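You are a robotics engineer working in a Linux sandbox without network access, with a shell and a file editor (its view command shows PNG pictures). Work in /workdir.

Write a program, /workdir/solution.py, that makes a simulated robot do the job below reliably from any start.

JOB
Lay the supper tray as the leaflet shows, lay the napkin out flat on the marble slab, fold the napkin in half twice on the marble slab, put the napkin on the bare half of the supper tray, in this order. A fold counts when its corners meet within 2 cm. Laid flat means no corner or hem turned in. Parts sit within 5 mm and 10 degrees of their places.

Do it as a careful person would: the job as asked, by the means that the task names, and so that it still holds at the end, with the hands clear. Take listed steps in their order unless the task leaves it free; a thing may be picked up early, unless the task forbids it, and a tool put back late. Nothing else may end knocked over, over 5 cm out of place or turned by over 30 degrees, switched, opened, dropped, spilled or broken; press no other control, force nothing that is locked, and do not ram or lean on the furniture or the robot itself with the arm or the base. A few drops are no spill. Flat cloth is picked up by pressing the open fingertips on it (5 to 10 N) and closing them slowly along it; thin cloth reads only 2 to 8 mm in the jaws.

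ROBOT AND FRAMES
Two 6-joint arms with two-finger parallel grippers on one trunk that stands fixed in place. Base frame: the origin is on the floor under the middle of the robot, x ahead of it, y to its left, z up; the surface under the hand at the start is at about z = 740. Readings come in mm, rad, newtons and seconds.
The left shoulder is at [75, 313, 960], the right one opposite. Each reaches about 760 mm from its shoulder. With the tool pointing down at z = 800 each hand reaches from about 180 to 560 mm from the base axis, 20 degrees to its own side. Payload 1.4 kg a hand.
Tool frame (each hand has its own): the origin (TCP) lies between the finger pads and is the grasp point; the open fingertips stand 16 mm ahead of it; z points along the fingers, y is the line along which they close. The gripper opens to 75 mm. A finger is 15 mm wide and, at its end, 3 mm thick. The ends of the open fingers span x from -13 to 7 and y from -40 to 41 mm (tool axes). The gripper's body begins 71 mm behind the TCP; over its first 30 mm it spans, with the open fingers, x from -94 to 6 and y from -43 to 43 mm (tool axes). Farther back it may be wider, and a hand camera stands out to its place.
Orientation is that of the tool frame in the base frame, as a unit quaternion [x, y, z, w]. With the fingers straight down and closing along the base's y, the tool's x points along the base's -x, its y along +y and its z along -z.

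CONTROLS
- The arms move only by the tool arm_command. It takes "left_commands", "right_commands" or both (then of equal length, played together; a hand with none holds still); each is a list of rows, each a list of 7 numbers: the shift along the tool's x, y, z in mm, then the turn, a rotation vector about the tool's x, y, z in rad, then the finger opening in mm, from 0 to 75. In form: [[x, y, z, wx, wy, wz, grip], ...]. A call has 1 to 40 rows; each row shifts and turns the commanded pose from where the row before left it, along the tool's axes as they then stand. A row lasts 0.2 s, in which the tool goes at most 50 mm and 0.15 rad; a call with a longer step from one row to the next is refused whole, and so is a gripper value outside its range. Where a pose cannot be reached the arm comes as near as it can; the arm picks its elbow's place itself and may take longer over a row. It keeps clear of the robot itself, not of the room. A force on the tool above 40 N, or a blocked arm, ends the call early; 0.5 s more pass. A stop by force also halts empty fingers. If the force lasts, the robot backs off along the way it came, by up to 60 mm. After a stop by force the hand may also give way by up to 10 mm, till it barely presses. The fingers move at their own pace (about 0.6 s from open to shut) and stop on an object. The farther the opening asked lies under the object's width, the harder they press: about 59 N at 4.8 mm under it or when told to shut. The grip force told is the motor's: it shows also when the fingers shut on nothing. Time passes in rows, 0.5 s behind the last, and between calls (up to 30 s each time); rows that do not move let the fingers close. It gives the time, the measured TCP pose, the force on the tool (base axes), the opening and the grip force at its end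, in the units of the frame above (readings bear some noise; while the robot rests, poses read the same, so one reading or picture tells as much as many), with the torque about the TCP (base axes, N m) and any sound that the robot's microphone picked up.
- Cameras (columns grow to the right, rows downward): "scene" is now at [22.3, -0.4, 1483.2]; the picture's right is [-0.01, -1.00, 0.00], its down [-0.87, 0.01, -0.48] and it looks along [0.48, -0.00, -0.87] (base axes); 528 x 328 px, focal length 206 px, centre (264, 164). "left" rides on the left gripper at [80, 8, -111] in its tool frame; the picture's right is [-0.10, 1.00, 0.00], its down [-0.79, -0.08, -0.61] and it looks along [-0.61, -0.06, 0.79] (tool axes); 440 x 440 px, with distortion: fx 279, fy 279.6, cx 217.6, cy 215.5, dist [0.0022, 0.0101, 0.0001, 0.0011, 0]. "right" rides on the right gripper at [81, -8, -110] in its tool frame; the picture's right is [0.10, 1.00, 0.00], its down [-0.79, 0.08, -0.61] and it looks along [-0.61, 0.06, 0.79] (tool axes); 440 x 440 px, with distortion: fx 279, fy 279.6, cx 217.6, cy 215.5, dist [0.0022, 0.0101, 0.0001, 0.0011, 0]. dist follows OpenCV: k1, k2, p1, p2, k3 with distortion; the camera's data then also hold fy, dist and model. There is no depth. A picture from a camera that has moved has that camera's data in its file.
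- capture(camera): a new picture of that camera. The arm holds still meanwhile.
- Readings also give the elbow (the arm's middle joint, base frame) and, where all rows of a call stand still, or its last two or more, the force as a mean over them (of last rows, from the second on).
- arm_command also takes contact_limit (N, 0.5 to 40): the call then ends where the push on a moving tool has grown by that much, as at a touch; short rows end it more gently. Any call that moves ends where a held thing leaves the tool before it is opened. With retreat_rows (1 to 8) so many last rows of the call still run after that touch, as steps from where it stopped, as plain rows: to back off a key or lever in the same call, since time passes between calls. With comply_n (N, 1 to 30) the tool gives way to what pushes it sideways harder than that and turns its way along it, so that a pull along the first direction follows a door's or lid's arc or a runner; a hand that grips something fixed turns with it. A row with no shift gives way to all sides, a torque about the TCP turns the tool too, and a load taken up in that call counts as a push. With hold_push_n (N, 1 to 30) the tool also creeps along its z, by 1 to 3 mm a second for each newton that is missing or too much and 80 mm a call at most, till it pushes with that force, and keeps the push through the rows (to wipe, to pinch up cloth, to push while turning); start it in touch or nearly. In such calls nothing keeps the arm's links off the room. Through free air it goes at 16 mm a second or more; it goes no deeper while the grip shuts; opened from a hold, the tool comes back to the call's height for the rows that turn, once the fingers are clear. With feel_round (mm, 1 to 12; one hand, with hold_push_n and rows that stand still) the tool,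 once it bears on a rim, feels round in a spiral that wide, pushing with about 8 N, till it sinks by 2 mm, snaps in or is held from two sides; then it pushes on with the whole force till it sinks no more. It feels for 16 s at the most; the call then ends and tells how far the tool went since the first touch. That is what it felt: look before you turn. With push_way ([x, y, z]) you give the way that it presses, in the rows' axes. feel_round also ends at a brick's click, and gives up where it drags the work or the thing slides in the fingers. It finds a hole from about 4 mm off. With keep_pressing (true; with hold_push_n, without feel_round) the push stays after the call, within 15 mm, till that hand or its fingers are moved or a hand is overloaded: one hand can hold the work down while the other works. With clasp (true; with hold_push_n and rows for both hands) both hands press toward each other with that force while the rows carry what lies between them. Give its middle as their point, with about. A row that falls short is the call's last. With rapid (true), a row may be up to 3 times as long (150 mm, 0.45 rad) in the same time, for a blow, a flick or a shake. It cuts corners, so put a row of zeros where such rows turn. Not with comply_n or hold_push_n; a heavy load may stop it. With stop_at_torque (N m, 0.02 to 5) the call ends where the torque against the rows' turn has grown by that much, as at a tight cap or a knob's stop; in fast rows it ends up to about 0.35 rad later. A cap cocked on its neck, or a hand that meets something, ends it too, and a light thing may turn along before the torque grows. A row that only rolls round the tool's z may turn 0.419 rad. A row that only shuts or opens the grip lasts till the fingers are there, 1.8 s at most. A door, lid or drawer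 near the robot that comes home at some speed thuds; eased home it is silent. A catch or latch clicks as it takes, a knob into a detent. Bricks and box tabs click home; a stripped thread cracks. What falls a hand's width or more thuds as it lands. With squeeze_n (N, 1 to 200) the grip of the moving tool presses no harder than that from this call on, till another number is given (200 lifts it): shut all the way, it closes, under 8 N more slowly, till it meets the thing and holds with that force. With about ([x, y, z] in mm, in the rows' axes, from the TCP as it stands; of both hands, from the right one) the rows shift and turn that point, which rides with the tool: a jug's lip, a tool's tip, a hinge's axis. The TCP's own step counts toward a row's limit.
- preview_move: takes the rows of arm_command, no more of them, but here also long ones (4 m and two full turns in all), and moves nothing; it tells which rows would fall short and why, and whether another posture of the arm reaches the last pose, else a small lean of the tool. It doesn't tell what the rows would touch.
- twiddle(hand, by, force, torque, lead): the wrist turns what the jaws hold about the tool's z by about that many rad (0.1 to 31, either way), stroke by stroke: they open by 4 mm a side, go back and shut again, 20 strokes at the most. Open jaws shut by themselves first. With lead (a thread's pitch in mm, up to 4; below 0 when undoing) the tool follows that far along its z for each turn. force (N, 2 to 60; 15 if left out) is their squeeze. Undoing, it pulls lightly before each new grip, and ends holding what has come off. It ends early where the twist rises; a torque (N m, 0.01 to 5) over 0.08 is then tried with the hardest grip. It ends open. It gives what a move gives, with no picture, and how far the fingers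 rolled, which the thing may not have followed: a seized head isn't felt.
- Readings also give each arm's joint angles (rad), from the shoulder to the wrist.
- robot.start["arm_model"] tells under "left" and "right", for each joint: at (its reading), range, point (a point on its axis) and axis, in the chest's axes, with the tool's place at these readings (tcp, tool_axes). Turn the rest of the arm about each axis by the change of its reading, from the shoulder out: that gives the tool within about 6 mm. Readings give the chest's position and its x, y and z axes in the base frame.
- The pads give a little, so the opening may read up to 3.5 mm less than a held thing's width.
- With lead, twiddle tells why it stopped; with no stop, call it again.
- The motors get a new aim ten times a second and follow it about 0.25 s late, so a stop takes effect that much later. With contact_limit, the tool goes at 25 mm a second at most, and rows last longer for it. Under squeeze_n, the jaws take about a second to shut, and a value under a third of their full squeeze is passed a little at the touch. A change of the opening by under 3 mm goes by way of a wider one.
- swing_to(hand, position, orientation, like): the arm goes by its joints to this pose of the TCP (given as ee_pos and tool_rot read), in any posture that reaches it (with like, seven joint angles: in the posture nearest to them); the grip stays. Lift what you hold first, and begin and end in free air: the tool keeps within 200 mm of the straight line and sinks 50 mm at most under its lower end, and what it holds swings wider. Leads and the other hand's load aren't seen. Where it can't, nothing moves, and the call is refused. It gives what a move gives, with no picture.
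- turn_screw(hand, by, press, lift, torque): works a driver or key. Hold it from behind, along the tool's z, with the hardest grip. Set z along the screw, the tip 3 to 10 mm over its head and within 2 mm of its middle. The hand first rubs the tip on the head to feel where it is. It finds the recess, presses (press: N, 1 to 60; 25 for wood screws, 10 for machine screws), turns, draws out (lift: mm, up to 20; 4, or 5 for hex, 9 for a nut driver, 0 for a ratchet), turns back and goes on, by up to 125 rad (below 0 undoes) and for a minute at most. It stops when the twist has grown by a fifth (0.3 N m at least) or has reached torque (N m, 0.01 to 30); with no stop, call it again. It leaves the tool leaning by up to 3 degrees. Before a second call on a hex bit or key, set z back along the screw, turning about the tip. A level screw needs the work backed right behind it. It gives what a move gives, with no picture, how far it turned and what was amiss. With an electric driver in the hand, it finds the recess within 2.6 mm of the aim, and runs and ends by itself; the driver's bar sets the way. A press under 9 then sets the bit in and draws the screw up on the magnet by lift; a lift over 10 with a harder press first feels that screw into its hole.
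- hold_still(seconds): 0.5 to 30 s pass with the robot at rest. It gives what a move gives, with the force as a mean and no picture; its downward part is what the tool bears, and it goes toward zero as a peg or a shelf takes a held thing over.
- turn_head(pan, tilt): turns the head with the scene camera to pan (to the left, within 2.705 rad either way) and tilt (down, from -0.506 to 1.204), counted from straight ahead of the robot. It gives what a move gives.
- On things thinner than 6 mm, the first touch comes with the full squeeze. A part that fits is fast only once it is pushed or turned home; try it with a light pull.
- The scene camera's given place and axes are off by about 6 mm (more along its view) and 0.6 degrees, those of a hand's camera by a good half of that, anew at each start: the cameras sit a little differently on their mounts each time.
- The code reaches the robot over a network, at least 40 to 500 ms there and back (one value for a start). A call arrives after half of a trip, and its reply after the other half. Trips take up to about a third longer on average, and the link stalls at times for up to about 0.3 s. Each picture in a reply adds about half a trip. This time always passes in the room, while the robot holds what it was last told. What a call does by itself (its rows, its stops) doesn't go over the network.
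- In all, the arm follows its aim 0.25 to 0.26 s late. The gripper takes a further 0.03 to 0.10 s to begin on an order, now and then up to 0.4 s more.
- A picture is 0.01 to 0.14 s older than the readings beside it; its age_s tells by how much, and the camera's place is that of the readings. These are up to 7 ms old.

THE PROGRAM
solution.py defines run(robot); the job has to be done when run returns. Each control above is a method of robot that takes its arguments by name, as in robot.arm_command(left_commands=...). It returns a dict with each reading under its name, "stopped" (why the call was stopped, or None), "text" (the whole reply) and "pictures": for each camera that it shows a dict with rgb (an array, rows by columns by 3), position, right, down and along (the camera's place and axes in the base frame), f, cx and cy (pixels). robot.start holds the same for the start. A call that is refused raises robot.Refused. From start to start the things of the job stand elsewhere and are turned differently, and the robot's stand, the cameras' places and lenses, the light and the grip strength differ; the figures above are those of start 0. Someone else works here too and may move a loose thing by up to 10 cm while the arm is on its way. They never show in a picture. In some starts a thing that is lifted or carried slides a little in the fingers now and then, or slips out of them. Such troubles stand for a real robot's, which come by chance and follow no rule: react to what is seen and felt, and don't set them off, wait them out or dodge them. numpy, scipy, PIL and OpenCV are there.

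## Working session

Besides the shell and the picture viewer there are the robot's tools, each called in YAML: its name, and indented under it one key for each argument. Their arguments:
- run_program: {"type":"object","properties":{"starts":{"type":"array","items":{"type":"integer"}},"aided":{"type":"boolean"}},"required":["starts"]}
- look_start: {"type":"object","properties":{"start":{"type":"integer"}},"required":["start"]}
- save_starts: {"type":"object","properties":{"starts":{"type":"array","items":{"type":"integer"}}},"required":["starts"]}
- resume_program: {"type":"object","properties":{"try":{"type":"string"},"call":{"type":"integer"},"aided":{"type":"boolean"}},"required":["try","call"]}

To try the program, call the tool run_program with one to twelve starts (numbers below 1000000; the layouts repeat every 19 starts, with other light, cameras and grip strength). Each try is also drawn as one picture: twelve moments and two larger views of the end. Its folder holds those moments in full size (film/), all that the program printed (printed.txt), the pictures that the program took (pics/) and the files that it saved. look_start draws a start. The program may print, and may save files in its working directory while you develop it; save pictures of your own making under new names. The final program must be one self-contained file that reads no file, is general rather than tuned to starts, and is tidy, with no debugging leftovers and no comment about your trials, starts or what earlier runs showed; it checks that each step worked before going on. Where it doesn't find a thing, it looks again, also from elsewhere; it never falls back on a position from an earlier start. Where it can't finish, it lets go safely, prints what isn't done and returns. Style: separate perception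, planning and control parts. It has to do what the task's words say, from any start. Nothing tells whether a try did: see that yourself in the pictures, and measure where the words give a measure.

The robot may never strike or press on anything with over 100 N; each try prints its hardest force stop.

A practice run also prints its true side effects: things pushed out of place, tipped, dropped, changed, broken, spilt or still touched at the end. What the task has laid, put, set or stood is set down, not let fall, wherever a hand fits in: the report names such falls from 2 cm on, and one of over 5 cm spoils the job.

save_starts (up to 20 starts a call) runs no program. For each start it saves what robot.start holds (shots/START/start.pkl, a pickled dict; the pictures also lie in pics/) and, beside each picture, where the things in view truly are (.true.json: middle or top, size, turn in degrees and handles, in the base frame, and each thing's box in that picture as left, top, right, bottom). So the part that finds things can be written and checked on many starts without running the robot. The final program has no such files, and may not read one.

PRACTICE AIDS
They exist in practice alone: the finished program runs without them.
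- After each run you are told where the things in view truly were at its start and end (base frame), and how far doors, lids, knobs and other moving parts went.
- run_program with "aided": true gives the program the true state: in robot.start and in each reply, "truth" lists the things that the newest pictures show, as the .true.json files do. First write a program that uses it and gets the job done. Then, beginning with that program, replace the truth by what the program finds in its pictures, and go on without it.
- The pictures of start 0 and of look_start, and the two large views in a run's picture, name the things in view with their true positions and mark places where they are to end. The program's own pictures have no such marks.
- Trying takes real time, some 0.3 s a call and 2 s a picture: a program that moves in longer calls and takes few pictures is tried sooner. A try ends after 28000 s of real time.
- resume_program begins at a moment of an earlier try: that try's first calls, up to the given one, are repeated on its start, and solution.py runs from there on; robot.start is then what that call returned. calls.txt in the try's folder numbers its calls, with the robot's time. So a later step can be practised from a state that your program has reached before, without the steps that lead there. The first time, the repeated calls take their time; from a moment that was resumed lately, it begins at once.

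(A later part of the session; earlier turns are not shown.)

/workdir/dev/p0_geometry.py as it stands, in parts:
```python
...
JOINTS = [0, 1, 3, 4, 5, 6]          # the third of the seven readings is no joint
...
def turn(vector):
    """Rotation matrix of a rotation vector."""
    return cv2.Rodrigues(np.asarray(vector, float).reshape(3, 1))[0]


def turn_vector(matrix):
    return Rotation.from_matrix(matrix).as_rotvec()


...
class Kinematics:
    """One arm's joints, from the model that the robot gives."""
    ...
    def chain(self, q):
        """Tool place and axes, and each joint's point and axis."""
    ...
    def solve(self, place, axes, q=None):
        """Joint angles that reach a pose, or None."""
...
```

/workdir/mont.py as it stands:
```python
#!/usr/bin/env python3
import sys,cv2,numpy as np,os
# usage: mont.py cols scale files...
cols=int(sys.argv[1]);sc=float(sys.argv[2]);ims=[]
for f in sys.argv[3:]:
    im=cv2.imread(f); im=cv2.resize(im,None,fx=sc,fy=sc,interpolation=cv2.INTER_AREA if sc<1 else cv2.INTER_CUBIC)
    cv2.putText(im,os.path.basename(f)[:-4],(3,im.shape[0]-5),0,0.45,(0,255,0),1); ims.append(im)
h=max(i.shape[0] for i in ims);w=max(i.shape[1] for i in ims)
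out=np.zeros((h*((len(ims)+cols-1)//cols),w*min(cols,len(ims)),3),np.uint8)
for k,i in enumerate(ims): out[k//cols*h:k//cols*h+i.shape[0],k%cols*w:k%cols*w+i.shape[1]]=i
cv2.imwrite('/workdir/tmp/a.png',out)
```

run_program:
  starts: [0,11,12,6]
  aided: true

```text
start 0: the program ran to its end; ended at 161 s after 101 calls; force stops 0; side effects: none; picture: runs/004_start0/film.png
truly, at the start (base frame, mm): pudding cup middle [442.0, 354.0, 767.0], turned -177.0 degrees; cream bottle middle [333.0, 588.0, 780.0], turned 135.0 degrees; cinnamon shaker middle [347.0, 428.0, 779.0], turned 28.0 degrees; pudding spoon middle [240.0, 473.0, 765.0], turned -90.0 degrees; napkin middle [332.0, 163.0, 758.0], its own corners [[353.0, 241.0, 741.0], [363.0, 116.0, 741.0], [297.0, 61.0, 741.0], [220.0, 209.0, 741.0]], 32% lying open; marble slab top [365.0, 180.0, 740.0], turned -90.0 degrees; bare half of the supper tray top [286.0, -150.0, 748.0], turned -90.0 degrees; supper tray middle [350.0, -150.0, 752.0], turned -90.0 degrees; serving board middle [335.0, 470.0, 750.0], turned -90.0 degrees; supper tray leaflet middle [678.0, 159.0, 873.0], turned -100.0 degrees
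truly, at the end (base frame, mm): pudding cup middle [442.0, 354.0, 767.0], turned -177.0 degrees; cream bottle middle [333.0, 588.0, 780.0], turned 135.0 degrees; cinnamon shaker middle [347.0, 428.0, 779.0], turned 28.0 degrees; pudding spoon middle [240.0, 473.0, 765.0], turned -90.0 degrees; napkin middle [332.0, 163.0, 758.0], its own corners [[353.0, 241.0, 741.0], [363.0, 116.0, 741.0], [297.0, 61.0, 741.0], [220.0, 209.0, 741.0]], 32% lying open; marble slab top [365.0, 180.0, 740.0], turned -90.0 degrees; bare half of the supper tray top [286.0, -150.0, 748.0], turned -90.0 degrees; serving board middle [335.0, 470.0, 750.0], turned -90.0 degrees; supper tray middle [350.0, -150.0, 752.0], turned -90.0 degrees; coaster middle [275.0, -545.0, 743.0], turned -90.0 degrees; daisy pitcher middle [425.0, -548.0, 800.0], turned -90.0 degrees; left lid clip middle [385.0, -660.0, 833.0], turned to 70.0 degrees (shut 0.0, open 70.0)
truly, parts that move: left lid clip turns from 0 (shut) to 70 (open) degrees: 70 at the start, 70 to 70 on the way, 70 at the end
.9 -0.7] [-9.1  6.9 -0.3] None
left [-0.2 -1.7  2.1 -1.8 -0.3  0.5] [-1.5 -0.9 -0.1] None
left [-0.1 -1.5  1.1  1.5 -0.9 -0.6] [-9.4  4.1  4.4] None
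left [-0.1  0.6 -0.5 -0.9 -0.8 -0.5] [ 4.1 -4.  -0.3] None
left [ 0.7  0.9  0.9 -0.9  0.9  1.4] [-0.9 -0.5 -6.8] None
left [-0.3 -1.5  1.2 -0.5 -0.8  1. ] [-3.7  1.2  2.7] None
left [ 0.3  0.6 -0.8  1.1  0.7 -1. ] [-1.   1.7  0.9] None
left [-0.1 -1.1  0.8 -1.  -1.   1. ] [-2.2 -2.2  1.2] None
left [ 0.   0.3  0.8  0.6  0.8 -1. ] [-7.4  0.6 -1.3] None
left [-0.3  1.3  1.   0.7 -1.1 -1.3] [-9.2 -0.6 -7.9] None
left [ 0.1 -0.4 -0.8  0.8 -0.3  0.8] [ 2.3 -1.3  5.1] None
left [-0.6  0.7 -1.   1.2  0.7  0.4] [-0.1  3.9  2. ] None
left [-0.1 -1.3  1.2 -1.2 -0.9 -0.6] [-1.1 -1.6  1. ] None
left [ 0.1 -1.6  1.6  0.3  0.7  0.8] [-8.3  0.   3.8] None
left [-0.1 -1.5  1.  -1.3 -0.9 -1. ] [ 2.  -1.5  3.9] None
left [ 0.2 -1.8  1.2 -1.2  0.7 -1.2] [2.3 1.6 7.2] None
left [-1.5 12.  -3.6 -7.1 -0.8  4.6] [40.9 -2.1 -2.4] None
left [-9.5  6.8 -6.9  0.3 -2.1 -3.9] [53.1  7.2 -6.3] None
left [-5.2  9.3 -9.1  2.7 -2.3  0.2] [35.4  7.  -7.8] None
left [ -5.9  11.7 -19.4   5.3  -2.5   0.6] [ 45.7  19.8 -16.2] None
left [-4.5  8.9 -3.9 -0.5 -1.6  0.2] [ 16.9  26.2 -43.7] None
left [-4.6  8.4 -4.5  0.1 -1.2  2.2] [ 10.3  21.4 -28. ] None
left [-4.6  5.9 -4.8 -0.2 -3.3 -0.7] [ 20.1  18.6 -19.1] None
left [-6.5  5.2 -6.3  2.8 -2.  -2.2] [34.8 19.7 -6.2] None
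right [-0.2 -1.8  1.2  0.6 -0.1  1. ] [-4.5 -3.6  8. ] None
right [-0.5  1.5 -0.7 -1.  -1.1  0.7] [ 1.9  5.3 -6.9] None
right [ 0.5  0.7 -0.8  1.1  1.4 -1. ] [-0.  -1.6  0.1] None
right [-0.2 -1.2  0.8 -0.9 -0.8 -1.2] [-1.2  0.8  6. ] None
right [ 0.4 -1.5  0.5 -0.4  1.3  1.3] [-0.6  0.3  7.6] None
right [-0.5 -1.6  0.3 -1.   1.   1.1] [ 6.3 -1.9 10. ] None
right [ 0.5  1.5 -0.9  0.9 -0.8 -0.9] [-3.   3.3 -3.9] None
right [ 0.6 -1.1  0.3 -0.9 -0.2  1.3] [0.3 6.9 6.1] None
right [-0.5  1.8 -1.   0.8 -1.1 -1.2] [ 0.4 -0.5 -4.2] None
right [-0.1 -1.3  1.4 -0.9 -0.9 -0.7] [-3.4 -0.2  2.3] None
right [ 0.7  1.  -0.8 -0.7  0.9  1.3] [ 4.1  5.1 -1.4] None
right [-0.6 -1.5  1.  -0.8 -1.1  1. ] [-0.1 -0.8  5.2] None
right [ 0.5  1.6 -0.8  0.9  1.2 -0.9] [-0.7 -2.4 -4.2] None
right [-0.6 -1.1  0.4 -0.4  1.1  0.8] [ 6.  -5.2  7.2] None
right [ 0.5 -0.1  0.4  1.4 -1.1 -1.1] [-9.8  1.  -0.7] None
right [ 0.5  1.3 -0.4 -1.1  1.2  1.4] [ 4.1  2.4 -5.3] None
right [-0.8  0.9 -1.1  1.2 -1.2 -1.3] [ 0.1 -0.8  1.2] None
right [-0.7 -1.1  0.7 -0.6  0.2 -1.2] [ 3.8 -3.7  3.3] None
real time 171 cpu 2

start 11: the program ran to its end; ended at 138 s after 101 calls; force stops 0; side effects: none; picture: runs/004_start11/film.png
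truly, at the start (base frame, mm): pudding cup middle [420.0, 357.0, 767.0], turned 3.0 degrees; cream bottle middle [449.0, 534.0, 790.0], turned -136.0 degrees; cinnamon shaker middle [380.0, 345.0, 755.0], turned -173.0 degrees; pudding spoon middle [290.0, 473.0, 765.0], turned -90.0 degrees; napkin middle [382.0, 163.0, 758.0], its own corners [[403.0, 241.0, 741.0], [413.0, 116.0, 741.0], [347.0, 61.0, 741.0], [270.0, 209.0, 741.0]], 32% lying open; marble slab top [415.0, 180.0, 740.0], turned -90.0 degrees; bare half of the supper tray top [336.0, -150.0, 748.0], turned -90.0 degrees; supper tray middle [400.0, -150.0, 752.0], turned -90.0 degrees; serving board middle [385.0, 470.0, 750.0], turned -90.0 degrees
truly, at the end (base frame, mm): pudding cup middle [420.0, 357.0, 767.0], turned 3.0 degrees; cinnamon shaker middle [380.0, 345.0, 755.0], turned -173.0 degrees; pudding spoon middle [290.0, 473.0, 765.0], turned -90.0 degrees; napkin middle [382.0, 163.0, 758.0], its own corners [[403.0, 241.0, 741.0], [413.0, 116.0, 741.0], [347.0, 61.0, 741.0], [270.0, 209.0, 741.0]], 32% lying open; marble slab top [415.0, 180.0, 740.0], turned -90.0 degrees; bare half of the supper tray top [336.0, -150.0, 748.0], turned -90.0 degrees; serving board middle [385.0, 470.0, 750.0], turned -90.0 degrees; coaster middle [325.0, -545.0, 743.0], turned -90.0 degrees; supper tray middle [400.0, -150.0, 752.0], turned -90.0 degrees; daisy pitcher middle [475.0, -548.0, 800.0], turned -90.0 degrees; left lid clip middle [435.0, -660.0, 833.0], turned to 70.0 degrees (shut 0.0, open 70.0)
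truly, parts that move: left lid clip turns from 0 (shut) to 70 (open) degrees: 70 at the start, 70 to 70 on the way, 70 at the end
0.7  1.1 -1.3  1.3 -0.2 -1.8] [2.6 2.6 1.5] None
left [ 0.4 -1.2  0.9 -0.9 -0.4 -1.1] [-0.5 -1.9  1.1] None
left [ 0.1 -1.   0.9  1.2 -0.3  0.3] [-8.1 -3.8  2.1] None
left [-0.  -1.2 -0.  -0.2 -0.9 -1.1] [-0.2 -2.4  8.4] None
left [-0.2  1.6 -0.9  0.9  0.9  0.8] [-0.1  3.7 -5.6] None
left [-0.4 -1.4  1.4 -1.2 -0.5 -1.1] [-0.5  2.   3.3] None
left [ 0.1  0.8 -0.5  1.1  0.9  0.9] [-2.3  1.5 -2.9] None
left [-1.1  0.4 -0.6 -1.3  0.6 -0.1] [9.  4.8 3.1] None
left [-0.3 -1.7  1.7 -1.  -0.6 -1.2] [-0.3  2.2  4.2] None
left [ 0.4 -1.6  1.1 -0.6  0.7 -0.9] [-1.6  0.3  4.8] None
left [-0.1  1.9 -1.6  1.5 -0.9  0.9] [ 0.7 -2.5 -4.8] None
left [-0.1 -1.1  1.7 -1.5  0.9 -0.9] [ 0.9  3.3 -3. ] None
left [ 0.   1.3 -0.8  1.   0.1  1.2] [-1.2 -0.  -2.7] None
left [ 0.6 -0.6 -0.9  1.1 -0.8 -1.1] [-0.9 -5.3  6.5] None
left [ 0.4  0.3  1.6 -1.5  1.2  0.9] [ 0.7  1.  -8. ] None
left [ 0.3 -1.3  1.7 -1.5 -0.8 -0.8] [-2.8 -4.  -0.2] None
left [ 0.5 -1.4  1.4  0.6  0.9  1. ] [-8.4 -2.   2.2] None
left [-0.2  1.1 -1.  -1.  -0.6 -1. ] [ 8.2 -2.3 -0.8] None
left [-0.2 -1.7  2.  -1.4  0.5  0.7] [-0.3  2.6  2.6] None
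left [ 0.3  0.7 -0.5  0.6 -0.7 -1.1] [-0.9 -2.5 -0.9] None
left [ 0.   0.4 -0.7  0.7  0.6  0.5] [-0.2  0.9  2.3] None
left [-0.6 -1.9  2.  -1.6 -0.6 -0.9] [1.3 4.1 6.9] None
left [-0.1 -0.3  2.3 -1.6  0.   0.6] [-3.1 -1.  -8. ] None
left [-0.6  1.2 -0.6  0.5  1.   0.5] [ 0.3  6.2 -3.6] None
right [ 0.2 -0.8  1.3  1.  -0.8  1. ] [-10.4  -3.1  -2.8] None
right [-0.  -1.2  1.5 -1.3 -0.   0.8] [-1.1 -0.3  2.2] None
right [-0.3  1.2  0.1  0.1 -0.7 -1. ] [-0.8 -1.7 -7.3] None
right [-0.  -1.9  1.7 -1.   0.9  0.7] [-0.8 -3.2  6. ] None
right [-0.4  1.2  0.  -0.9 -0.9 -0.7] [ 2.7  2.1 -7.4] None
right [ 0.1  0.8 -0.4 -1.1 -0.9  0.5] [ 3.2  6.1 -4. ] None
right [-0.7  0.5 -0.7  0.3 -0.1 -1. ] [ 2.5 -1.6  1.7] None
right [-0.1 -1.   0.6 -0.6 -0.9 -0.4] [-0.8  1.9  5. ] None
right [ 0.1 -1.7  0.9 -1.   0.9  1.1] [2.7 1.1 9.7] None
right [ 0.2  1.5 -1.2 -0.4 -0.8 -0.6] [ 0.4  6.8 -3.9] None
right [ 1.1  0.7  0.3 -1.3  1.   1.8] [ 2.9  4.2 -2.5] None
right [ 0.4 -2.   2.  -1.5  0.5 -0.9] [-1.   0.4  5.8] None
right [-0.7  1.1 -1.2  1.3  0.3  0.6] [ 2.6 -1.8 -0.1] None
right [-0.1 -0.9  1.5 -1.3  0.4  0.7] [-1.7 -1.7 -0.7] None
right [-0.1 -1.2  0.8 -0.6 -0.9 -1.1] [-1.5  0.2  3.4] None
right [-0.4 -1.7  1.7 -1.2 -1.   0.6] [-0.8 -2.3  2.9] None
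right [ 0.2  1.8 -0.8  0.8  0.7 -0.9] [ 0.4 -1.5 -8.3] None
right [-0.2  1.4 -0.8 -0.9 -0.9 -0.9] [ 3.2  5.3 -4.6] None
real time 148 cpu 2

start 12: the program ran to its end; ended at 128 s after 101 calls; force stops 0; side effects: none; picture: runs/004_start12/film.png
truly, at the start (base frame, mm): pudding cup middle [424.0, 445.0, 777.0], turned -162.0 degrees; cream bottle middle [355.0, 519.0, 790.0], turned 118.0 degrees; cinnamon shaker middle [337.0, 358.0, 755.0], turned -164.0 degrees; pudding spoon middle [220.0, 461.0, 765.0], turned -75.0 degrees; napkin middle [332.0, 213.0, 758.0], its own corners [[353.0, 291.0, 741.0], [363.0, 166.0, 741.0], [297.0, 111.0, 741.0], [219.0, 259.0, 741.0]], 32% lying open; marble slab top [365.0, 230.0, 740.0], turned -90.0 degrees; bare half of the supper tray top [286.0, -100.0, 748.0], turned -90.0 degrees; serving board middle [312.0, 482.0, 750.0], turned -75.0 degrees; supper tray middle [350.0, -100.0, 752.0], turned -90.0 degrees
truly, at the end (base frame, mm): pudding cup middle [424.0, 445.0, 777.0], turned -162.0 degrees; cream bottle middle [355.0, 519.0, 790.0], turned 118.0 degrees; cinnamon shaker middle [337.0, 358.0, 755.0], turned -164.0 degrees; pudding spoon middle [220.0, 461.0, 765.0], turned -75.0 degrees; napkin middle [332.0, 213.0, 758.0], its own corners [[353.0, 291.0, 741.0], [363.0, 166.0, 741.0], [297.0, 111.0, 741.0], [219.0, 259.0, 741.0]], 32% lying open; marble slab top [365.0, 230.0, 740.0], turned -90.0 degrees; bare half of the supper tray top [286.0, -100.0, 748.0], turned -90.0 degrees; serving board middle [312.0, 482.0, 750.0], turned -75.0 degrees; coaster middle [275.0, -495.0, 743.0], turned -90.0 degrees; daisy pitcher middle [425.0, -498.0, 800.0], turned -90.0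 degrees; left lid clip middle [385.0, -610.0, 833.0], turned to 70.0 degrees (shut 0.0, open 70.0); supper tray middle [350.0, -100.0, 752.0], turned -90.0 degrees; little slow cooker middle [357.0, -720.0, 788.0], turned -90.0 degrees
truly, parts that move: left lid clip turns from 0 (shut) to 70 (open) degrees: 70 at the start, 70 to 70 on the way, 70 at the end; little cooker dial turns from 0 (shut) to 180 (open) degrees: 0 at the start, 0 to 0 on the way, 0 at the end
ft [-12.7  -2.8  -2.2   8.6  -4.3 -19. ] [ 3.7 47.3 14.1] None
left [ -28.8  -33.4   24.8  -10.2  -15.1 -116.1] [ -9.5 165.2  18.6] None
left [  6.  -22.5  21.4  -5.8   0.  -75.6] [-22.4  31.   20.3] None
left [ 34.9  15.6 -40.   17.4   3.2 -48.8] [   1.  -229.1   43.8] None
left [ -7.5  -6.6   2.4   2.3  -4.2 -89.6] [50.7 48.3 19.5] None
left [ -8.1 -22.1   9.2  -9.7 -14.8 -57.1] [ 33.8 -21.6  43.3] None
left [ 16.2  18.4 -44.2  24.4 -13.3 -34.6] [  57.3 -140.1   53.8] None
left [ 24.9  49.3 -60.2  23.   -6.6 -14.3] [204.2 -94.3 -12.9] None
left [  4.6  32.  -35.3   8.6 -21.7 -62.4] [130.1 -53.7 -47.7] None
left [ 35.6  14.8 -51.1  18.8 -22.4 -47.9] [ 223.5 -187.3   76.8] None
left [ -32.4  -57.5   24.8   23.1  -35.9 -104.6] [-113.2   99.5   81. ] None
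left [ -36.   -36.7   10.9   50.9  -53.9 -117.9] [-106.    57.1   86.7] None
left [ -2.8 -29.    6.6  14.7 -42.6 -73.9] [-67.6 -56.5 111.2] None
left [ 31.   -2.3 -25.9  17.1 -21.3 -66.8] [  28.2 -185.3  123.9] None
left [ -2.6 -81.1  48.1   5.5 -35.2 -84.8] [-163.8   30.4   79.7] None
left [ 18.2 -16.    2.3  27.5 -35.1 -79. ] [ -55.6 -173.3   77.9] None
left [ -15.7  -44.8   23.2   10.9  -35.6 -104.6] [-74.6 -17.8  25.7] None
left [ 19.9 -52.6  32.  -10.2 -11.2 -68.1] [-83.4 -53.4  28.3] None
left [-31.6 -77.1  38.   10.2 -10.3 -66.2] [-49.3 200.4 100.1] None
left [   7.7    2.3  -16.1   15.6   -9.8 -113.1] [-22.1 -13.1  49.4] None
right [-0.3 -1.6  1.7 -1.8  0.1  0.8] [ 1.4 -1.2  1.5] None
right [ 0.3  1.1 -1.  -0.7 -0.6 -1.2] [ 4.4  5.9 -1.9] None
right [-0.4 -1.2 -1.   1.8  0.2  1. ] [ 0.2 -4.2 12.6] None
right [-0.2  1.  -1.1 -1.1  1.2  1.3] [9.  4.5 2.2] None
right [ 0.7 -0.8 -0.6  1.4 -1.  -0.9] [-5.   2.3  5.4] None
right [-0.5 -1.6  1.5 -1.8 -1.2 -1. ] [2.1 0.1 5.5] None
right [-0.3  1.5 -0.8  1.3  1.1  1.2] [ 0.8 -4.6 -2.8] None
right [ 0.2  1.2  0.9 -1.5  1.   0.1] [ 3.3 -0.2 -8.7] None
right [-0.4 -1.4  1.4 -1.6  0.8  0.6] [ 3.6 -2.3  1. ] None
right [-0.5 -1.2 -1.2  1.6 -1.5  1. ] [-0.6 -1.4 11.6] None
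right [ 0.3  1.9  0.9  1.3  1.1 -0.9] [ -6.2  -5.7 -16.9] None
right [-0.2 -1.1  0.7  1.7 -1.4 -0.8] [-7.3 -6.3  3. ] None
right [ 0.1 -1.2  0.7 -1.1  1.1  1.1] [3.6 0.3 5.9] None
right [-0.5  2.1 -0.6  1.   1.   1.3] [ -0.3  -8.9 -11.9] None
right [-0.4  1.6  0.1 -1.3 -1.1 -0.8] [ 3.4  3.7 -8.2] None
right [ 0.5 -1.5  0.8 -1.2 -0.7 -0.9] [-1.9  5.6  8. ] None
right [ 0.9  1.1 -1.2  0.   1.5  1.5] [3.5 2.9 1.7] None
right [-0.4 -1.   0.9 -1.1 -1.2 -0.8] [-0.5  0.4  2.9] None
real time 147 cpu 2

start 6: the program ran to its end; ended at 157 s after 101 calls; force stops 0; side effects: none; picture: runs/004_start6/film.png
truly, at the start (base frame, mm): pudding cup middle [339.0, 390.0, 767.0], turned -132.0 degrees; cream bottle middle [415.0, 464.0, 790.0], turned -134.0 degrees; cinnamon shaker middle [332.0, 616.0, 769.0], turned -71.0 degrees; pudding spoon middle [245.0, 539.0, 765.0], turned -106.0 degrees; napkin middle [332.0, 213.0, 758.0], its own corners [[353.0, 291.0, 741.0], [363.0, 166.0, 741.0], [297.0, 111.0, 741.0], [219.0, 259.0, 741.0]], 32% lying open; marble slab top [365.0, 230.0, 740.0], turned -90.0 degrees; bare half of the supper tray top [286.0, -100.0, 748.0], turned -90.0 degrees; supper tray middle [350.0, -100.0, 752.0], turned -90.0 degrees; serving board middle [335.0, 510.0, 750.0], turned -106.0 degrees; supper tray leaflet middle [690.0, 229.0, 873.0], turned -84.0 degrees
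truly, at the end (base frame, mm): pudding cup middle [339.0, 390.0, 767.0], turned -132.0 degrees; cream bottle middle [415.0, 464.0, 790.0], turned -134.0 degrees; cinnamon shaker middle [332.0, 616.0, 769.0], turned -71.0 degrees; pudding spoon middle [245.0, 539.0, 765.0], turned -106.0 degrees; napkin middle [332.0, 213.0, 758.0], its own corners [[353.0, 291.0, 741.0], [363.0, 166.0, 741.0], [297.0, 111.0, 741.0], [219.0, 259.0, 741.0]], 32% lying open; marble slab top [365.0, 230.0, 740.0], turned -90.0 degrees; bare half of the supper tray top [286.0, -100.0, 748.0], turned -90.0 degrees; serving board middle [335.0, 510.0, 750.0], turned -106.0 degrees; coaster middle [275.0, -495.0, 743.0], turned -90.0 degrees; daisy pitcher middle [425.0, -498.0, 800.0], turned -90.0 degrees; left lid clip middle [385.0, -610.0, 833.0], turned to 70.0 degrees (shut 0.0, open 70.0); supper tray middle [350.0, -100.0, 752.0], turned -90.0 degrees
truly, parts that move: left lid clip turns from 0 (shut) to 70 (open) degrees: 70 at the start, 70 to 70 on the way, 70 at the end; little cooker dial turns from 0 (shut) to 180 (open) degrees: 0 at the start, 0 to 0 on the way, 0 at the end
 -1.5  0.8 -0.9 -1.  -0.7] [ 1.3 -0.8  5.4] None
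left [ 0.4  1.8 -0.9  1.5  1.1  0.8] [-4.6  1.  -7.3] None
left [ 0.2  1.1 -0.9  1.3 -0.9 -1. ] [-1.5 -2.7 -1.5] None
left [ 0.4 -1.1  1.2 -1.3  0.9  0.8] [0.1 0.1 0.1] None
left [ 0.2 -0.7  1.2  1.1 -1.  -0.7] [-8.7 -5.7 -0.7] None
left [ 0.4  0.9 -0.7  1.3  0.9  1.2] [-2.   0.7 -0.5] None
left [ 0.5 -0.8  0.9  1.6 -1.  -0.3] [-11.7  -0.2   0.7] None
left [ 0.4 -1.   0.6 -1.1 -1.  -0.7] [ 2.  -6.3  4. ] None
left [-0.3  0.9 -1.1  1.9  0.9  0.6] [1.6 4.  0.5] None
left [ 0.1 -1.   0.8 -1.  -1.  -1.2] [ 0.3 -3.   2.3] None
left [-0.2  0.4  0.8 -0.9  1.   1. ] [ 0.5  2.9 -6. ] None
left [ 0.2  0.8 -1.2  1.5  0.9  0.8] [-2.   0.3  1.3] None
left [-0.3 -1.   1.   0.9 -1.2 -1.1] [-7.3 -2.   1.5] None
left [ 0.  -1.2  0.7 -1.  -1.   0.5] [ 3.  -2.8  3.3] None
left [-0.7  1.3 -0.7 -1.7 -0.7 -1.5] [10.7  0.1 -4.3] None
left [-0.6 -1.1  0.9 -0.3 -1.1  0.5] [-3.6  1.2  0.2] None
left [-0.1 -1.5  1.2 -0.2  1.  -1.1] [-3.4  3.7  5.2] None
left [-0.4  0.7 -0.8  1.4 -1.1 -0.6] [-2.4  0.1 -0.2] None
left [ 0.2 -1.6  1.7 -1.8  0.7  0.7] [1.1 0.5 2.9] None
left [-0.4  1.6 -1.1 -0.7  0.9  0.7] [ 6.1  4.8 -5.2] None
left [-0.3  1.1 -0.4 -1.1 -0.9 -0.9] [ 5.5 -3.5 -1.9] None
left [ 0.1 -1.5  1.5 -1.5  0.6 -0.7] [-0.7  0.8  1.5] None
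left [-0.3  1.7 -1.2  1.5 -1.1  0.6] [-1.9 -1.  -3. ] None
left [ 0.5 -0.2 -1.  -0.8 -0.9 -0.5] [ 9.4 -4.1  4.3] None
right [-0.4 -0.8 -0.2  1.8 -1.   0.7] [-5.  -2.5  4.2] None
right [-0.5 -1.2  1.3 -1.4  0.4  0.8] [ 1.9 -3.1  0.8] None
right [-0.4  1.4  1.6  0.4 -0.7 -1.1] [ -3.3  -7.1 -14.4] None
right [ 0.3  1.4 -0.5  1.5  0.9  1.2] [-3.6 -1.9 -6.2] None
right [ 0.  -0.7  0.8 -1.1 -0.8 -0.9] [-0.6  2.1  1.8] None
right [ 0.7 -1.3 -1.  -0.3 -0.5 -0.9] [ 1.1  8.5 13.2] None
right [ 0.7  1.6 -1.2  1.4  0.9  0.8] [-1.5  1.3 -3.4] None
right [-0.2 -1.6  1.5 -1.5 -0.9 -1.1] [1.3 0.6 6.4] None
right [-0.4  2.5 -1.5  1.8  1.   0.9] [  1.4  -6.8 -13.3] None
right [-0.4  1.9 -0.8 -1.6 -1.  -0.9] [ 5.3  5.5 -8.6] None
right [ 0.5  1.5 -1.   1.2  0.9  0.9] [-0.9 -0.3 -3.1] None
right [ 0.8  0.7 -0.8 -1.1  1.1  1.1] [6.4 4.  2.6] None
right [-0.1 -1.6  2.2 -1.8 -0.8 -0.9] [-1.2 -1.   2.3] None
right [ 0.8  1.1 -1.  -1.   1.1  0.8] [5.8 5.8 1.5] None
right [ 0.7 -0.8  1.1  0.1 -0.7 -1. ] [-7.3  1.  -1.1] None
right [-0.4 -0.8  0.6  2.1  0.7  0.5] [ -3.  -11.6   0.8] None
right [ 0.5 -1.   0.7 -1.3 -0.7 -1. ] [-0.5  4.9  2.5] None
right [ 0.8  1.4 -0.8  1.3  0.9  1.2] [-4.2  0.  -4.3] None
real time 164 cpu 2
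```

```bash
ls /workdir/runs
```

```text
002_start1
003_start0
004_start0
004_start11
004_start12
004_start6
```

```bash
cd /workdir && cat > dev/lg.py <<'E'
import pickle,cv2,numpy as np
np.set_printoptions(precision=2,suppress=True,linewidth=170)
def load(run):
    L=pickle.load(open(f'/workdir/runs/{run}/log.pkl','rb'))
    for n,kw,r in L:
        for p in r.get('pictures',{}).values(): p['rgb']=cv2.imdecode(p['rgb'],1)
    return L
E
python3 -c "
import sys; sys.path.insert(0,'dev')
from lg import *
for run in ('004_start0','004_start12'):
    L=load(run); base=set(L[3][2])
    c=0
    for i,(n,kw,r) in enumerate(L):
        if n=='arm_command':
            ex={k:r[k] for k in set(r)-base if 'mean' not in k and 'allow' not in k}
            if ex and c<4: c+=1;print(run,i,ex,L[i+1][1],r['left_joint angles'],r['left_ee_pos'])
print(base)
"
```

```text
004_start0 69 {'left hand out of reach, approached as far as the arm can': "row 9 (row 9: the arm would meet the robot's body; short by 33.0 mm and 0.105 rad)"} {'side': 'left', 'q': array([ 0.03, -0.81,  2.43,  1.05,  1.57,  0.  ])} [0.005, -0.604, 0.0, 2.37, 0.925, 1.557, 0.08] [246.7, 293.3, 952.8]
004_start0 78 {'left hand out of reach, approached as far as the arm can': 'row 5 (row 5: joint 4 at its end (1 is at the shoulder); short by 11.0 mm and 0.017 rad)'} {'side': 'left', 'q': array([ 0.54,  1.01,  0.8 ,  1.39,  1.58, -0.15])} [0.435, 1.21, 0.0, 0.456, 1.482, 1.534, -0.136] [487.7, 101.4, 849.5]
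004_start12 33 {'left hand out of reach, approached as far as the arm can': "row 8 (row 8: the arm would meet the robot's body; short by 7.0 mm and 0.0 rad)"} {'side': 'left', 'q': array([ 0.58, -0.38,  2.53,  0.65,  1.57,  0.  ])} [0.356, -0.428, 0.0, 2.491, 0.798, 1.496, -0.332] [231.0, 238.4, 894.3]
004_start12 36 {'left hand out of reach, approached as far as the arm can': "row 1 (row 1: the arm would meet the robot's body; short by 10.0 mm and 0.122 rad)"} {'side': 'left', 'q': array([0.86, 0.16, 2.06, 0.96, 1.78, 1.71])} [0.356, -0.428, 0.0, 2.492, 0.78, 1.517, -0.314] [235.2, 239.5, 894.6]
004_start12 48 {'left hand out of reach, approached as far as the arm can': 'row 6 (row 6: joint 6 at its end (1 is at the shoulder); short by 4.0 mm and 0.07 rad)'} {'side': 'left', 'q': array([ 0.65,  0.27,  2.02,  1.04,  1.91, -1.04])} [0.51, -0.112, 0.0, 2.18, 0.873, 1.653, -2.035] [348.7, 199.0, 930.5]
004_start12 54 {'left hand out of reach, approached as far as the arm can': 'row 8 (row 8: joint 4 at its end (1 is at the shoulder); short by 24.0 mm and 0.105 rad)'} {'side': 'left', 'q': array([-0.57, -0.12,  2.13,  1.11,  1.2 , -1.52])} [-0.14, 0.738, 0.0, 1.084, 1.511, 1.087, -1.765] [473.8, 318.9, 913.7]
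{'right_joint angles', 'time_s', 'left_tool_rot', 'left_grasp_force', 'right_opening', 'left_wrist_force', 'left_elbow', 'right_ee_pos', 'stopped', 'chest axes', 'left_ee_pos', 'right_elbow', "left joints allow a turn about the tool's z of", 'left_wrist_torque', 'left_mean force', 'left_joint angles', 'right_mean force', 'right_grasp_force', 'right_wrist_torque', 'truth', 'right_tool_rot', 'pictures', 'right_wrist_force', 'chest position', 'left_opening'}
```

```bash
cd /workdir && cat > dev/ba.py <<'E'
import sys; sys.path.insert(0,'/workdir/dev')
from lg import *
exec(open('/workdir/dev/p0_geometry.py').read())
from scipy.sparse import lil_matrix
def camR(p): return turn(turn_vector(np.array([p['right'],p['down'],p['along']]).T))
def Kof(p): return np.array([[p['f'],0,p['cx']],[0,p.get('fy',p['f']),p['cy']],[0,0,1]])
def proj(P,c,R,p):
    v=(P-c)@R; z=np.maximum(v[...,2],1e-3); x=v[...,0]/z;y=v[...,1]/z
    k1,k2,p1,p2,_=p.get('dist',np.zeros(5)); r2=np.minimum(x*x+y*y,4); g=1+k1*r2+k2*r2*r2
    return np.stack([(x*g+2*p1*x*y+p2*(r2+2*x*x))*p['f']+p['cx'],(y*g+p1*(r2+2*y*y)+2*p2*x*y)*p.get('fy',p['f'])+p['cy']],-1)
def ortho(p,c,R,x0,y0,nx,ny,s=1.0,z=740,im=None):
    X,Y=np.meshgrid(x0-np.arange(nx)*s,y0-np.arange(ny)*s,indexing='ij')
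    uv=proj(np.stack([X,Y,0*X+z],-1),c,R,p).astype(np.float32)
    return cv2.remap(p['rgb'] if im is None else im,uv[...,0],uv[...,1],cv2.INTER_LINEAR),uv
def rays(uv,p):
    n=cv2.undistortPoints(np.array(uv,float).reshape(-1,1,2),Kof(p),p.get('dist',np.zeros(5))).reshape(-1,2)
    return np.c_[n,np.ones(len(n))]
def views(run):
    L=load(run);V=[]
    for n,kw,r in L:
        if 'left_ee_pos' in r: last=r
        if n=='note:cmd': cmd=kw['q']
        if n=='capture' and kw['camera']!='scene':
            s=kw['camera'];p=r['pictures'][s]
            V.append(dict(side=s,p=p,c=np.array(p['position']),R=camR(p),q=np.array(last[s+'_joint angles'])[JOINTS],cmd=cmd,tp=np.array(last[s+'_ee_pos']),tR=Rotation.from_quat(last[s+'_tool_rot']).as_matrix(),open=last[s+'_opening']))
    return L,V
if __name__=='__main__':
    run=sys.argv[1];L,V=views(run)
    T={t['name']:t for t in L[0][2]['truth']}; tray=np.array(T['supper tray']['centre']); slab=tray+[15,330,0]
    x0,y0=slab[0]+260,slab[1]+450; nx,ny=500,1050
    valid=np.full((nx,ny),255,np.uint8)
    def blank(c,sz,yaw,m):
        b=cv2.boxPoints(((c[0],c[1]),(sz[0]+m,sz[1]+m),yaw)); cv2.fillPoly(valid,[np.int32(np.c_[y0-b[:,1],x0-b[:,0]])],0)
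    for n,t in T.items():
        if 'size' in t and 'centre' in t: blank(t['centre'],t['size'],t['yaw'],20)
    blank(T['napkin']['centre'],[210,160],0,0); valid[:45]=0
    sift=cv2.SIFT_create(1500,contrastThreshold=0.01)
    for v in V:
        p=v['p']; m=np.uint8(cv2.GaussianBlur(p['rgb'],(0,0),2).max(2)>70)*255; m[320:]=0; m=cv2.erode(m,np.ones((9,9)),borderValue=0)
        o,uv=ortho(p,v['c'],v['R'],x0,y0,nx,ny); mm=ortho(p,v['c'],v['R'],x0,y0,nx,ny,im=m)[0]
        v['m']=m
        k,d=sift.detectAndCompute(cv2.cvtColor(o,cv2.COLOR_RGB2GRAY),mm&valid)
        v['xy']=np.array([a.pt for a in k]).reshape(-1,2);v['d']=d
        if len(k): v['ray']=rays(proj(np.c_[x0-v['xy'][:,1],y0-v['xy'][:,0],np.full(len(k),740)],v['c'],v['R'],p),p)
    M=[];bf=cv2.BFMatcher()
    for i in range(len(V)):
        for j in range(i):
            a,b=V[i],V[j]
            if len(a['xy'])<20 or len(b['xy'])<20: continue
            m=[(x.queryIdx,x.trainIdx) for x,y in bf.knnMatch(a['d'],b['d'],k=2) if x.distance<.75*y.distance and np.linalg.norm(a['xy'][x.queryIdx]-b['xy'][x.trainIdx])<100]
            if len(m)<15: continue
            m=np.array(m);Hh,ok=cv2.findHomography(a['xy'][m[:,0]],b['xy'][m[:,1]],cv2.RANSAC,1.5)
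            if Hh is None or ok.sum()<14: continue
            m=m[ok.ravel()>0]; m=m[np.random.permutation(len(m))[:40]]
            M+=[(i,j,a['ray'][s],b['ray'][t]) for s,t in m]
    I=np.array([m[0] for m in M]);J=np.array([m[1] for m in M]);A=np.array([m[2] for m in M]);B=np.array([m[3] for m in M])
    C0=np.array([v['c'] for v in V]);R0=np.array([v['R'] for v in V]);n=len(V)
    def poses(x):
        x=x.reshape(-1,6);return C0+x[:,:3],Rotation.from_rotvec(x[:,3:]/300).as_matrix()@R0
    def res(x):
        C,R=poses(x); d=np.einsum('nij,nj->ni',R[I],A); P=C[I]+d*((740-C[I][:,2])/d[:,2])[:,None]
        v=np.einsum('nji,nj->ni',R[J],P-C[J]); return (v[:,:2]/v[:,2:]-B[:,:2])*279
    x=np.zeros(6*n)
    for it in range(15):
        r=res(x); w=1/np.sqrt(1+(r**2).sum(1)/(max(.5,30*.5**it))**2)
        Jm=np.zeros((len(r),2,6*n),np.float32)
        for k in range(6*n):
            x1=x.copy();x1[k]+=1e-3;Jm[:,:,k]=(res(x1)-r)/1e-3*w[:,None]
        Jm=Jm.reshape(-1,6*n).astype(float); x-=np.linalg.solve(Jm.T@Jm+np.eye(6*n)*1e-3,Jm.T@(r*w[:,None]).ravel()+1e-3*x)
    print(run,len(M),'median px',np.median(np.linalg.norm(res(x),axis=1)))
    C,R=poses(x); st=[]
    for k,v in enumerate(V):
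        v['c1'],v['R1'],v['n']=C[k],R[k],int((I==k).sum()+(J==k).sum())
        if v['n']>60:
            o=ortho(v['p'],C[k],R[k],x0,y0,nx,ny)[0].astype(np.float16); o[ortho(v['p'],C[k],R[k],x0,y0,nx,ny,im=v['m'])[0]<255]=np.nan; st.append(o)
    mos=np.uint8(np.nan_to_num(np.nanmean(np.array(st),0,dtype=np.float32)))
    cv2.imwrite(f'tmp/mos_{run}.png',mos[...,::-1])
    for v in V: [v.pop(k,None) for k in('d','m','xy','ray')]
    pickle.dump((L[0][2],V,(I,J,A,B),slab),open(f'tmp/ba_{run}.pkl','wb'))
E
for s in 0 11; do python3 -W ignore dev/ba.py 004_start$s & done; wait; for s in 6 12; do python3 -W ignore dev/ba.py 004_start$s & done; wait; ./mont.py 1 1 tmp/mos_004_start11.png tmp/mos_004_start6.png
```

```text
004_start0 27687 median px 0.3644776832154691
004_start11 35815 median px 0.2862863968067271
004_start6 25927 median px 0.2815707522109708
004_start12 24840 median px 0.3696599354458729
```

View /workdir/tmp/a.png

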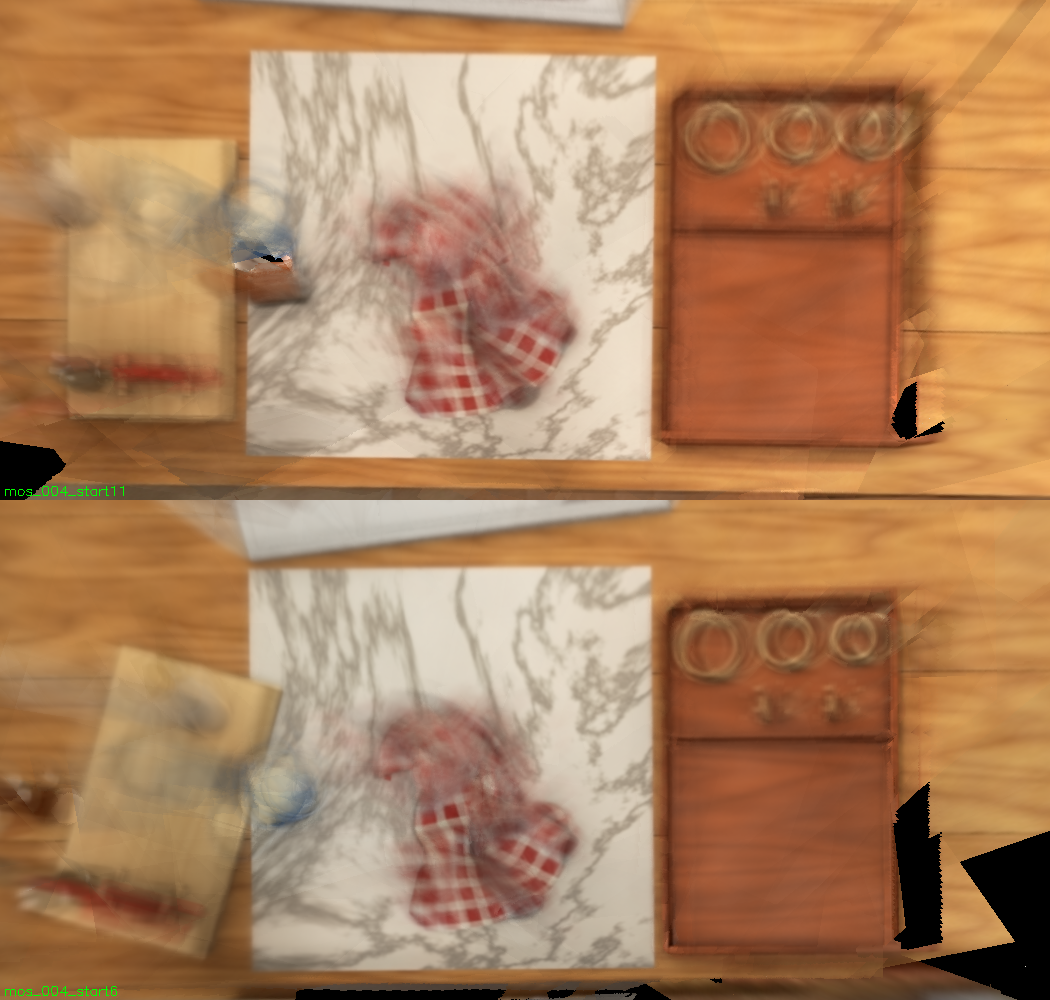

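```bash
cd /workdir && cat > dev/fit.py <<'E'
import sys; sys.path.insert(0,'/workdir/dev')
from ba import *
def gauge(run):
    st,V,M,slab=pickle.load(open(f'tmp/ba_{run}.pkl','rb'))
    mos=cv2.imread(f'tmp/mos_{run}.png').astype(float); b=cv2.GaussianBlur(mos[...,0],(0,0),1); x0,y0=slab[0]+260,slab[1]+450
    E=[]
    for ax,c,sg,val in((0,60,1,200),(0,460,-1,-200),(1,250,1,200),(1,650,-1,-200)):
        for t in range(-180,180,4):
            pr=b[c-25:c+25,450+t] if ax==0 else b[260+t,c-25:c+25]
            g=np.gradient(pr)*sg;k=np.clip(g.argmax(),1,len(g)-2);k=k+.5*(g[k-1]-g[k+1])/(g[k-1]-2*g[k]+g[k+1]-1e-9)+c-25
            E.append((ax,slab[ax]+val,*((x0-k,y0-450-t) if ax==0 else (x0-260-t,y0-k))))
    E=np.array(E)
    def f(x):
        P=(E[:,2]+1j*E[:,3])*(x[0]+1j*x[1])+x[2]+1j*x[3];return np.where(E[:,0]==0,P.real,P.imag)-E[:,1]
    r=least_squares(f,[1,0,0,0],loss='soft_l1',f_scale=.3);r=least_squares(f,r.x,loss='cauchy',f_scale=.3);x=r.x;s=np.hypot(*x[:2]);Rz=turn([0,0,np.arctan2(x[1],x[0])])
    for v in V: v['c2']=Rz@(v['c1']-[0,0,740])*s+[x[2],x[3],740];v['R2']=Rz@v['R1']
    return st,V,slab
def grav(k,q):
    p,R,P,A=k.chain(q)
    ms=[(1,(P[1]+P[2])/2,1.2),(2,(P[2]+P[3])/2,0.9),(3,P[4],0.45),(4,P[5],0.4),(5,p+R@[-40,0,-85],0.6)]
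    return np.array([sum(np.cross(c-P[j],[0,0,-9.81*m])@A[j] for l,c,m in ms if l>=j)/1000 for j in range(6)])
if __name__=='__main__':
  for run in sys.argv[1:]:
    st,V,slab=gauge(run)
    for side in('left','right'):
        k=Kinematics(st,side);W=[v for v in V if v['side']==side and v['n']>300]
        rows=[];y=[];tip=[]
        for v in W:
            p,R,P,A=k.chain(v['q']);c=v['c']
            Jj=np.vstack([np.cross(A,c-P).T,A.T*200])*np.pi/180
            Jc=np.block([[R,np.zeros((3,3))],[np.zeros((3,3)),R*200*np.pi/180]])
            g=grav(k,v['q'])
            Jb=np.vstack([np.eye(3),np.zeros((3,3))])
            rows.append(np.hstack([Jj,Jc,Jj*g,Jj*np.tanh(g/.05),Jj*np.clip((v['cmd']-v['q'])/.01,-1,1),Jb]));y.append(np.r_[v['c2']-c,200*turn_vector(v['R2']@v['R'].T)])
            tip.append(v['c2']+v['R2']@v['R'].T@(p-c)-p)
        Am=np.vstack(rows);y=np.hstack(y);print(run,side,len(W),'raw',y.reshape(-1,6).std(0),'tip',np.mean(tip,0),np.std(tip,0))
        for name,cols in(('off',range(12)),('+g',range(18)),('+sg',range(24)),('+fr',range(30)),('+base',range(33))):
            B=Am[:,list(cols)];w=np.ones(len(y))
            for _ in range(5):
                x=np.linalg.solve(B.T@(B*w[:,None])+np.diag(([.05]*6+[.05]*3+[2]*3+[.05]*21)[:B.shape[1]]),B.T@(y*w));e=y-B@x;w=1/(1+(e/1.5)**2)
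            print('  ',name,1.48*np.median(np.abs(e.reshape(-1,6)),0),x.reshape(-1,3).round(1).tolist() if name in('off','+base') else '')
E
python3 dev/fit.py 004_start11 004_start6 004_start0
```

```text
004_start11 left 30 raw [2.67 1.29 1.16 1.99 1.38 0.7 ] tip [-0.86 -1.06 -0.68] [1.5 1.3 1.1]
   off [1.02 1.41 1.57 0.96 0.8  0.44] [[0.2, -1.0, 1.4], [-1.8, 0.7, 2.1], [2.0, -0.8, -0.4], [0.2, -0.1, -0.1]]
   +g [0.84 1.36 0.85 1.04 0.7  0.49] 
   +sg [0.65 1.35 0.89 0.96 0.59 0.51] 
   +fr [0.75 1.34 0.89 0.73 0.67 0.47] 
   +base [0.35 0.6  0.88 0.75 0.33 0.34] [[0.2, -0.4, 0.1], [-1.4, 0.7, 2.2], [1.4, -0.8, 1.3], [0.2, 0.0, -0.0], [0.0, 0.1, -0.0], [0.4, -0.5, 0.0], [0.0, -0.4, 0.1], [0.1, -0.0, 0.8], [-0.2, -0.0, -0.0], [-0.1, -0.1, -0.1], [-4.4, 1.4, -0.8]]
004_start11 right 18 raw [2.76 1.93 2.54 1.15 1.78 1.26] tip [ 4.2   2.1  -1.96] [2.42 1.96 0.75]
   off [0.63 1.44 0.72 0.43 0.53 0.19] [[0.7, 0.2, -0.7], [0.6, 2.1, 1.5], [-3.5, 0.0, 4.7], [0.2, 0.0, 0.0]]
   +g [0.58 1.1  0.61 0.56 0.38 0.22] 
   +sg [0.56 1.2  0.56 0.45 0.43 0.2 ] 
   +fr [0.57 0.9  0.55 0.39 0.23 0.31] 
   +base [0.54 0.47 0.32 0.37 0.31 0.25] [[0.6, -0.3, -0.2], [-0.2, 2.2, 1.4], [-3.6, -0.1, 2.7], [0.1, -0.1, 0.0], [0.0, 0.1, 0.1], [0.3, -0.7, -0.0], [0.0, -0.3, -0.2], [0.6, 0.1, -0.0], [-0.2, -0.1, -0.1], [-0.1, -0.1, -0.0], [1.9, 2.8, -1.8]]
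004_start6 left 29 raw [3.07 4.62 3.09 6.35 1.56 0.67] tip [ 3.43  1.62 -6.09] [2.43 7.83 3.  ]
   off [1.8  9.62 6.61 0.58 0.84 1.05] [[-0.0, 4.4, -4.6], [4.7, -0.1, -1.4], [-1.2, 1.6, 4.8], [0.3, 0.1, -0.0]]
   +g [2.48 9.1  1.49 0.89 1.28 1.03] 
   +sg [2.31 9.06 1.36 0.94 1.36 1.05] 
   +fr [ 2.41 10.18  1.39  0.88  1.45  0.29] 
   +base [0.32 0.4  0.25 0.29 0.42 0.27] [[0.2, -0.4, 0.4], [4.6, -0.1, -1.2], [-1.7, 0.7, 3.6], [0.3, -0.0, -0.0], [0.0, 0.0, -0.1], [0.4, -0.2, -0.0], [0.0, -0.4, 0.4], [0.1, -0.1, -0.1], [-0.2, -0.1, -0.0], [-0.1, -0.1, -0.1], [21.9, 0.7, -5.3]]
004_start6 right 18 raw [1.15 1.37 2.1  0.85 0.94 1.06] tip [ 1.84  0.73 -6.78] [1.13 1.29 0.88]
   off [1.1  1.33 0.89 0.71 0.46 0.63] [[0.4, 0.6, -0.5], [0.5, 1.8, -1.6], [-0.9, 2.4, 5.2], [-0.2, 0.1, -0.2]]
   +g [1.02 1.23 0.79 0.84 0.33 0.59] 
   +sg [1.03 1.27 0.73 0.54 0.23 0.54] 
   +fr [0.78 0.94 0.43 0.75 0.48 0.44] 
   +base [0.33 0.37 0.29 0.38 0.22 0.36] [[0.4, -0.2, -0.4], [0.1, 1.8, -1.6], [-0.5, 1.5, 3.7], [-0.2, -0.1, -0.1], [0.0, 0.1, 0.2], [0.2, 0.4, -0.1], [0.0, -0.2, -0.4], [0.3, -0.0, -1.1], [-0.3, -0.1, -0.1], [-0.1, -0.1, -0.0], [2.6, 3.8, -1.6]]
004_start0 left 29 raw [2.69 2.2  3.27 2.74 3.6  1.36] tip [-1.66 -6.5  -2.  ] [3.68 2.98 4.57]
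   off [2.31 4.81 5.09 2.1  1.02 0.92] [[-0.1, -2.5, 3.2], [-4.1, -1.5, -0.6], [2.3, -4.5, 0.3], [-0.3, 0.0, 0.3]]
   +g [1.93 4.53 2.91 2.2  1.36 0.81] 
   +sg [2.   4.51 2.85 2.11 1.31 0.82] 
   +fr [1.8  4.05 2.47 1.96 1.52 0.75] 
   +base [0.46 0.4  1.26 1.79 0.49 0.76] [[-0.7, -0.3, 0.5], [-3.6, -1.4, -1.3], [0.1, -2.1, 1.4], [-0.2, -0.1, 0.2], [0.0, 0.0, -0.1], [0.6, 1.4, -0.0], [0.0, -0.3, 0.5], [0.1, -0.1, -0.2], [-0.1, -0.0, -0.1], [-0.1, -0.1, -0.2], [-12.9, -3.3, 0.8]]
004_start0 right 18 raw [1.82 3.35 1.79 1.63 1.19 0.8 ] tip [ 2.03 -0.55  0.55] [1.91 2.06 0.99]
   off [1.22 1.47 1.48 0.44 0.52 0.8 ] [[-0.2, 0.6, -0.4], [0.8, 0.7, -3.0], [-4.2, 2.4, -2.3], [-0.3, 0.3, -0.2]]
   +g [1.06 1.26 1.01 0.81 0.49 0.79] 
   +sg [0.98 1.25 0.9  0.87 0.45 0.84] 
   +fr [0.84 0.67 0.62 0.64 0.36 0.45] 
   +base [0.37 0.32 0.38 0.4  0.33 0.53] [[-0.2, 0.1, 0.3], [0.9, 0.7, -3.1], [-3.9, 1.5, -3.8], [-0.3, 0.1, -0.1], [0.0, -0.0, -0.1], [0.5, -1.2, 0.0], [0.0, 0.1, 0.3], [0.0, 0.1, 1.0], [-0.2, -0.0, -0.1], [-0.1, -0.2, -0.1], [1.6, 3.3, -3.5]]
```

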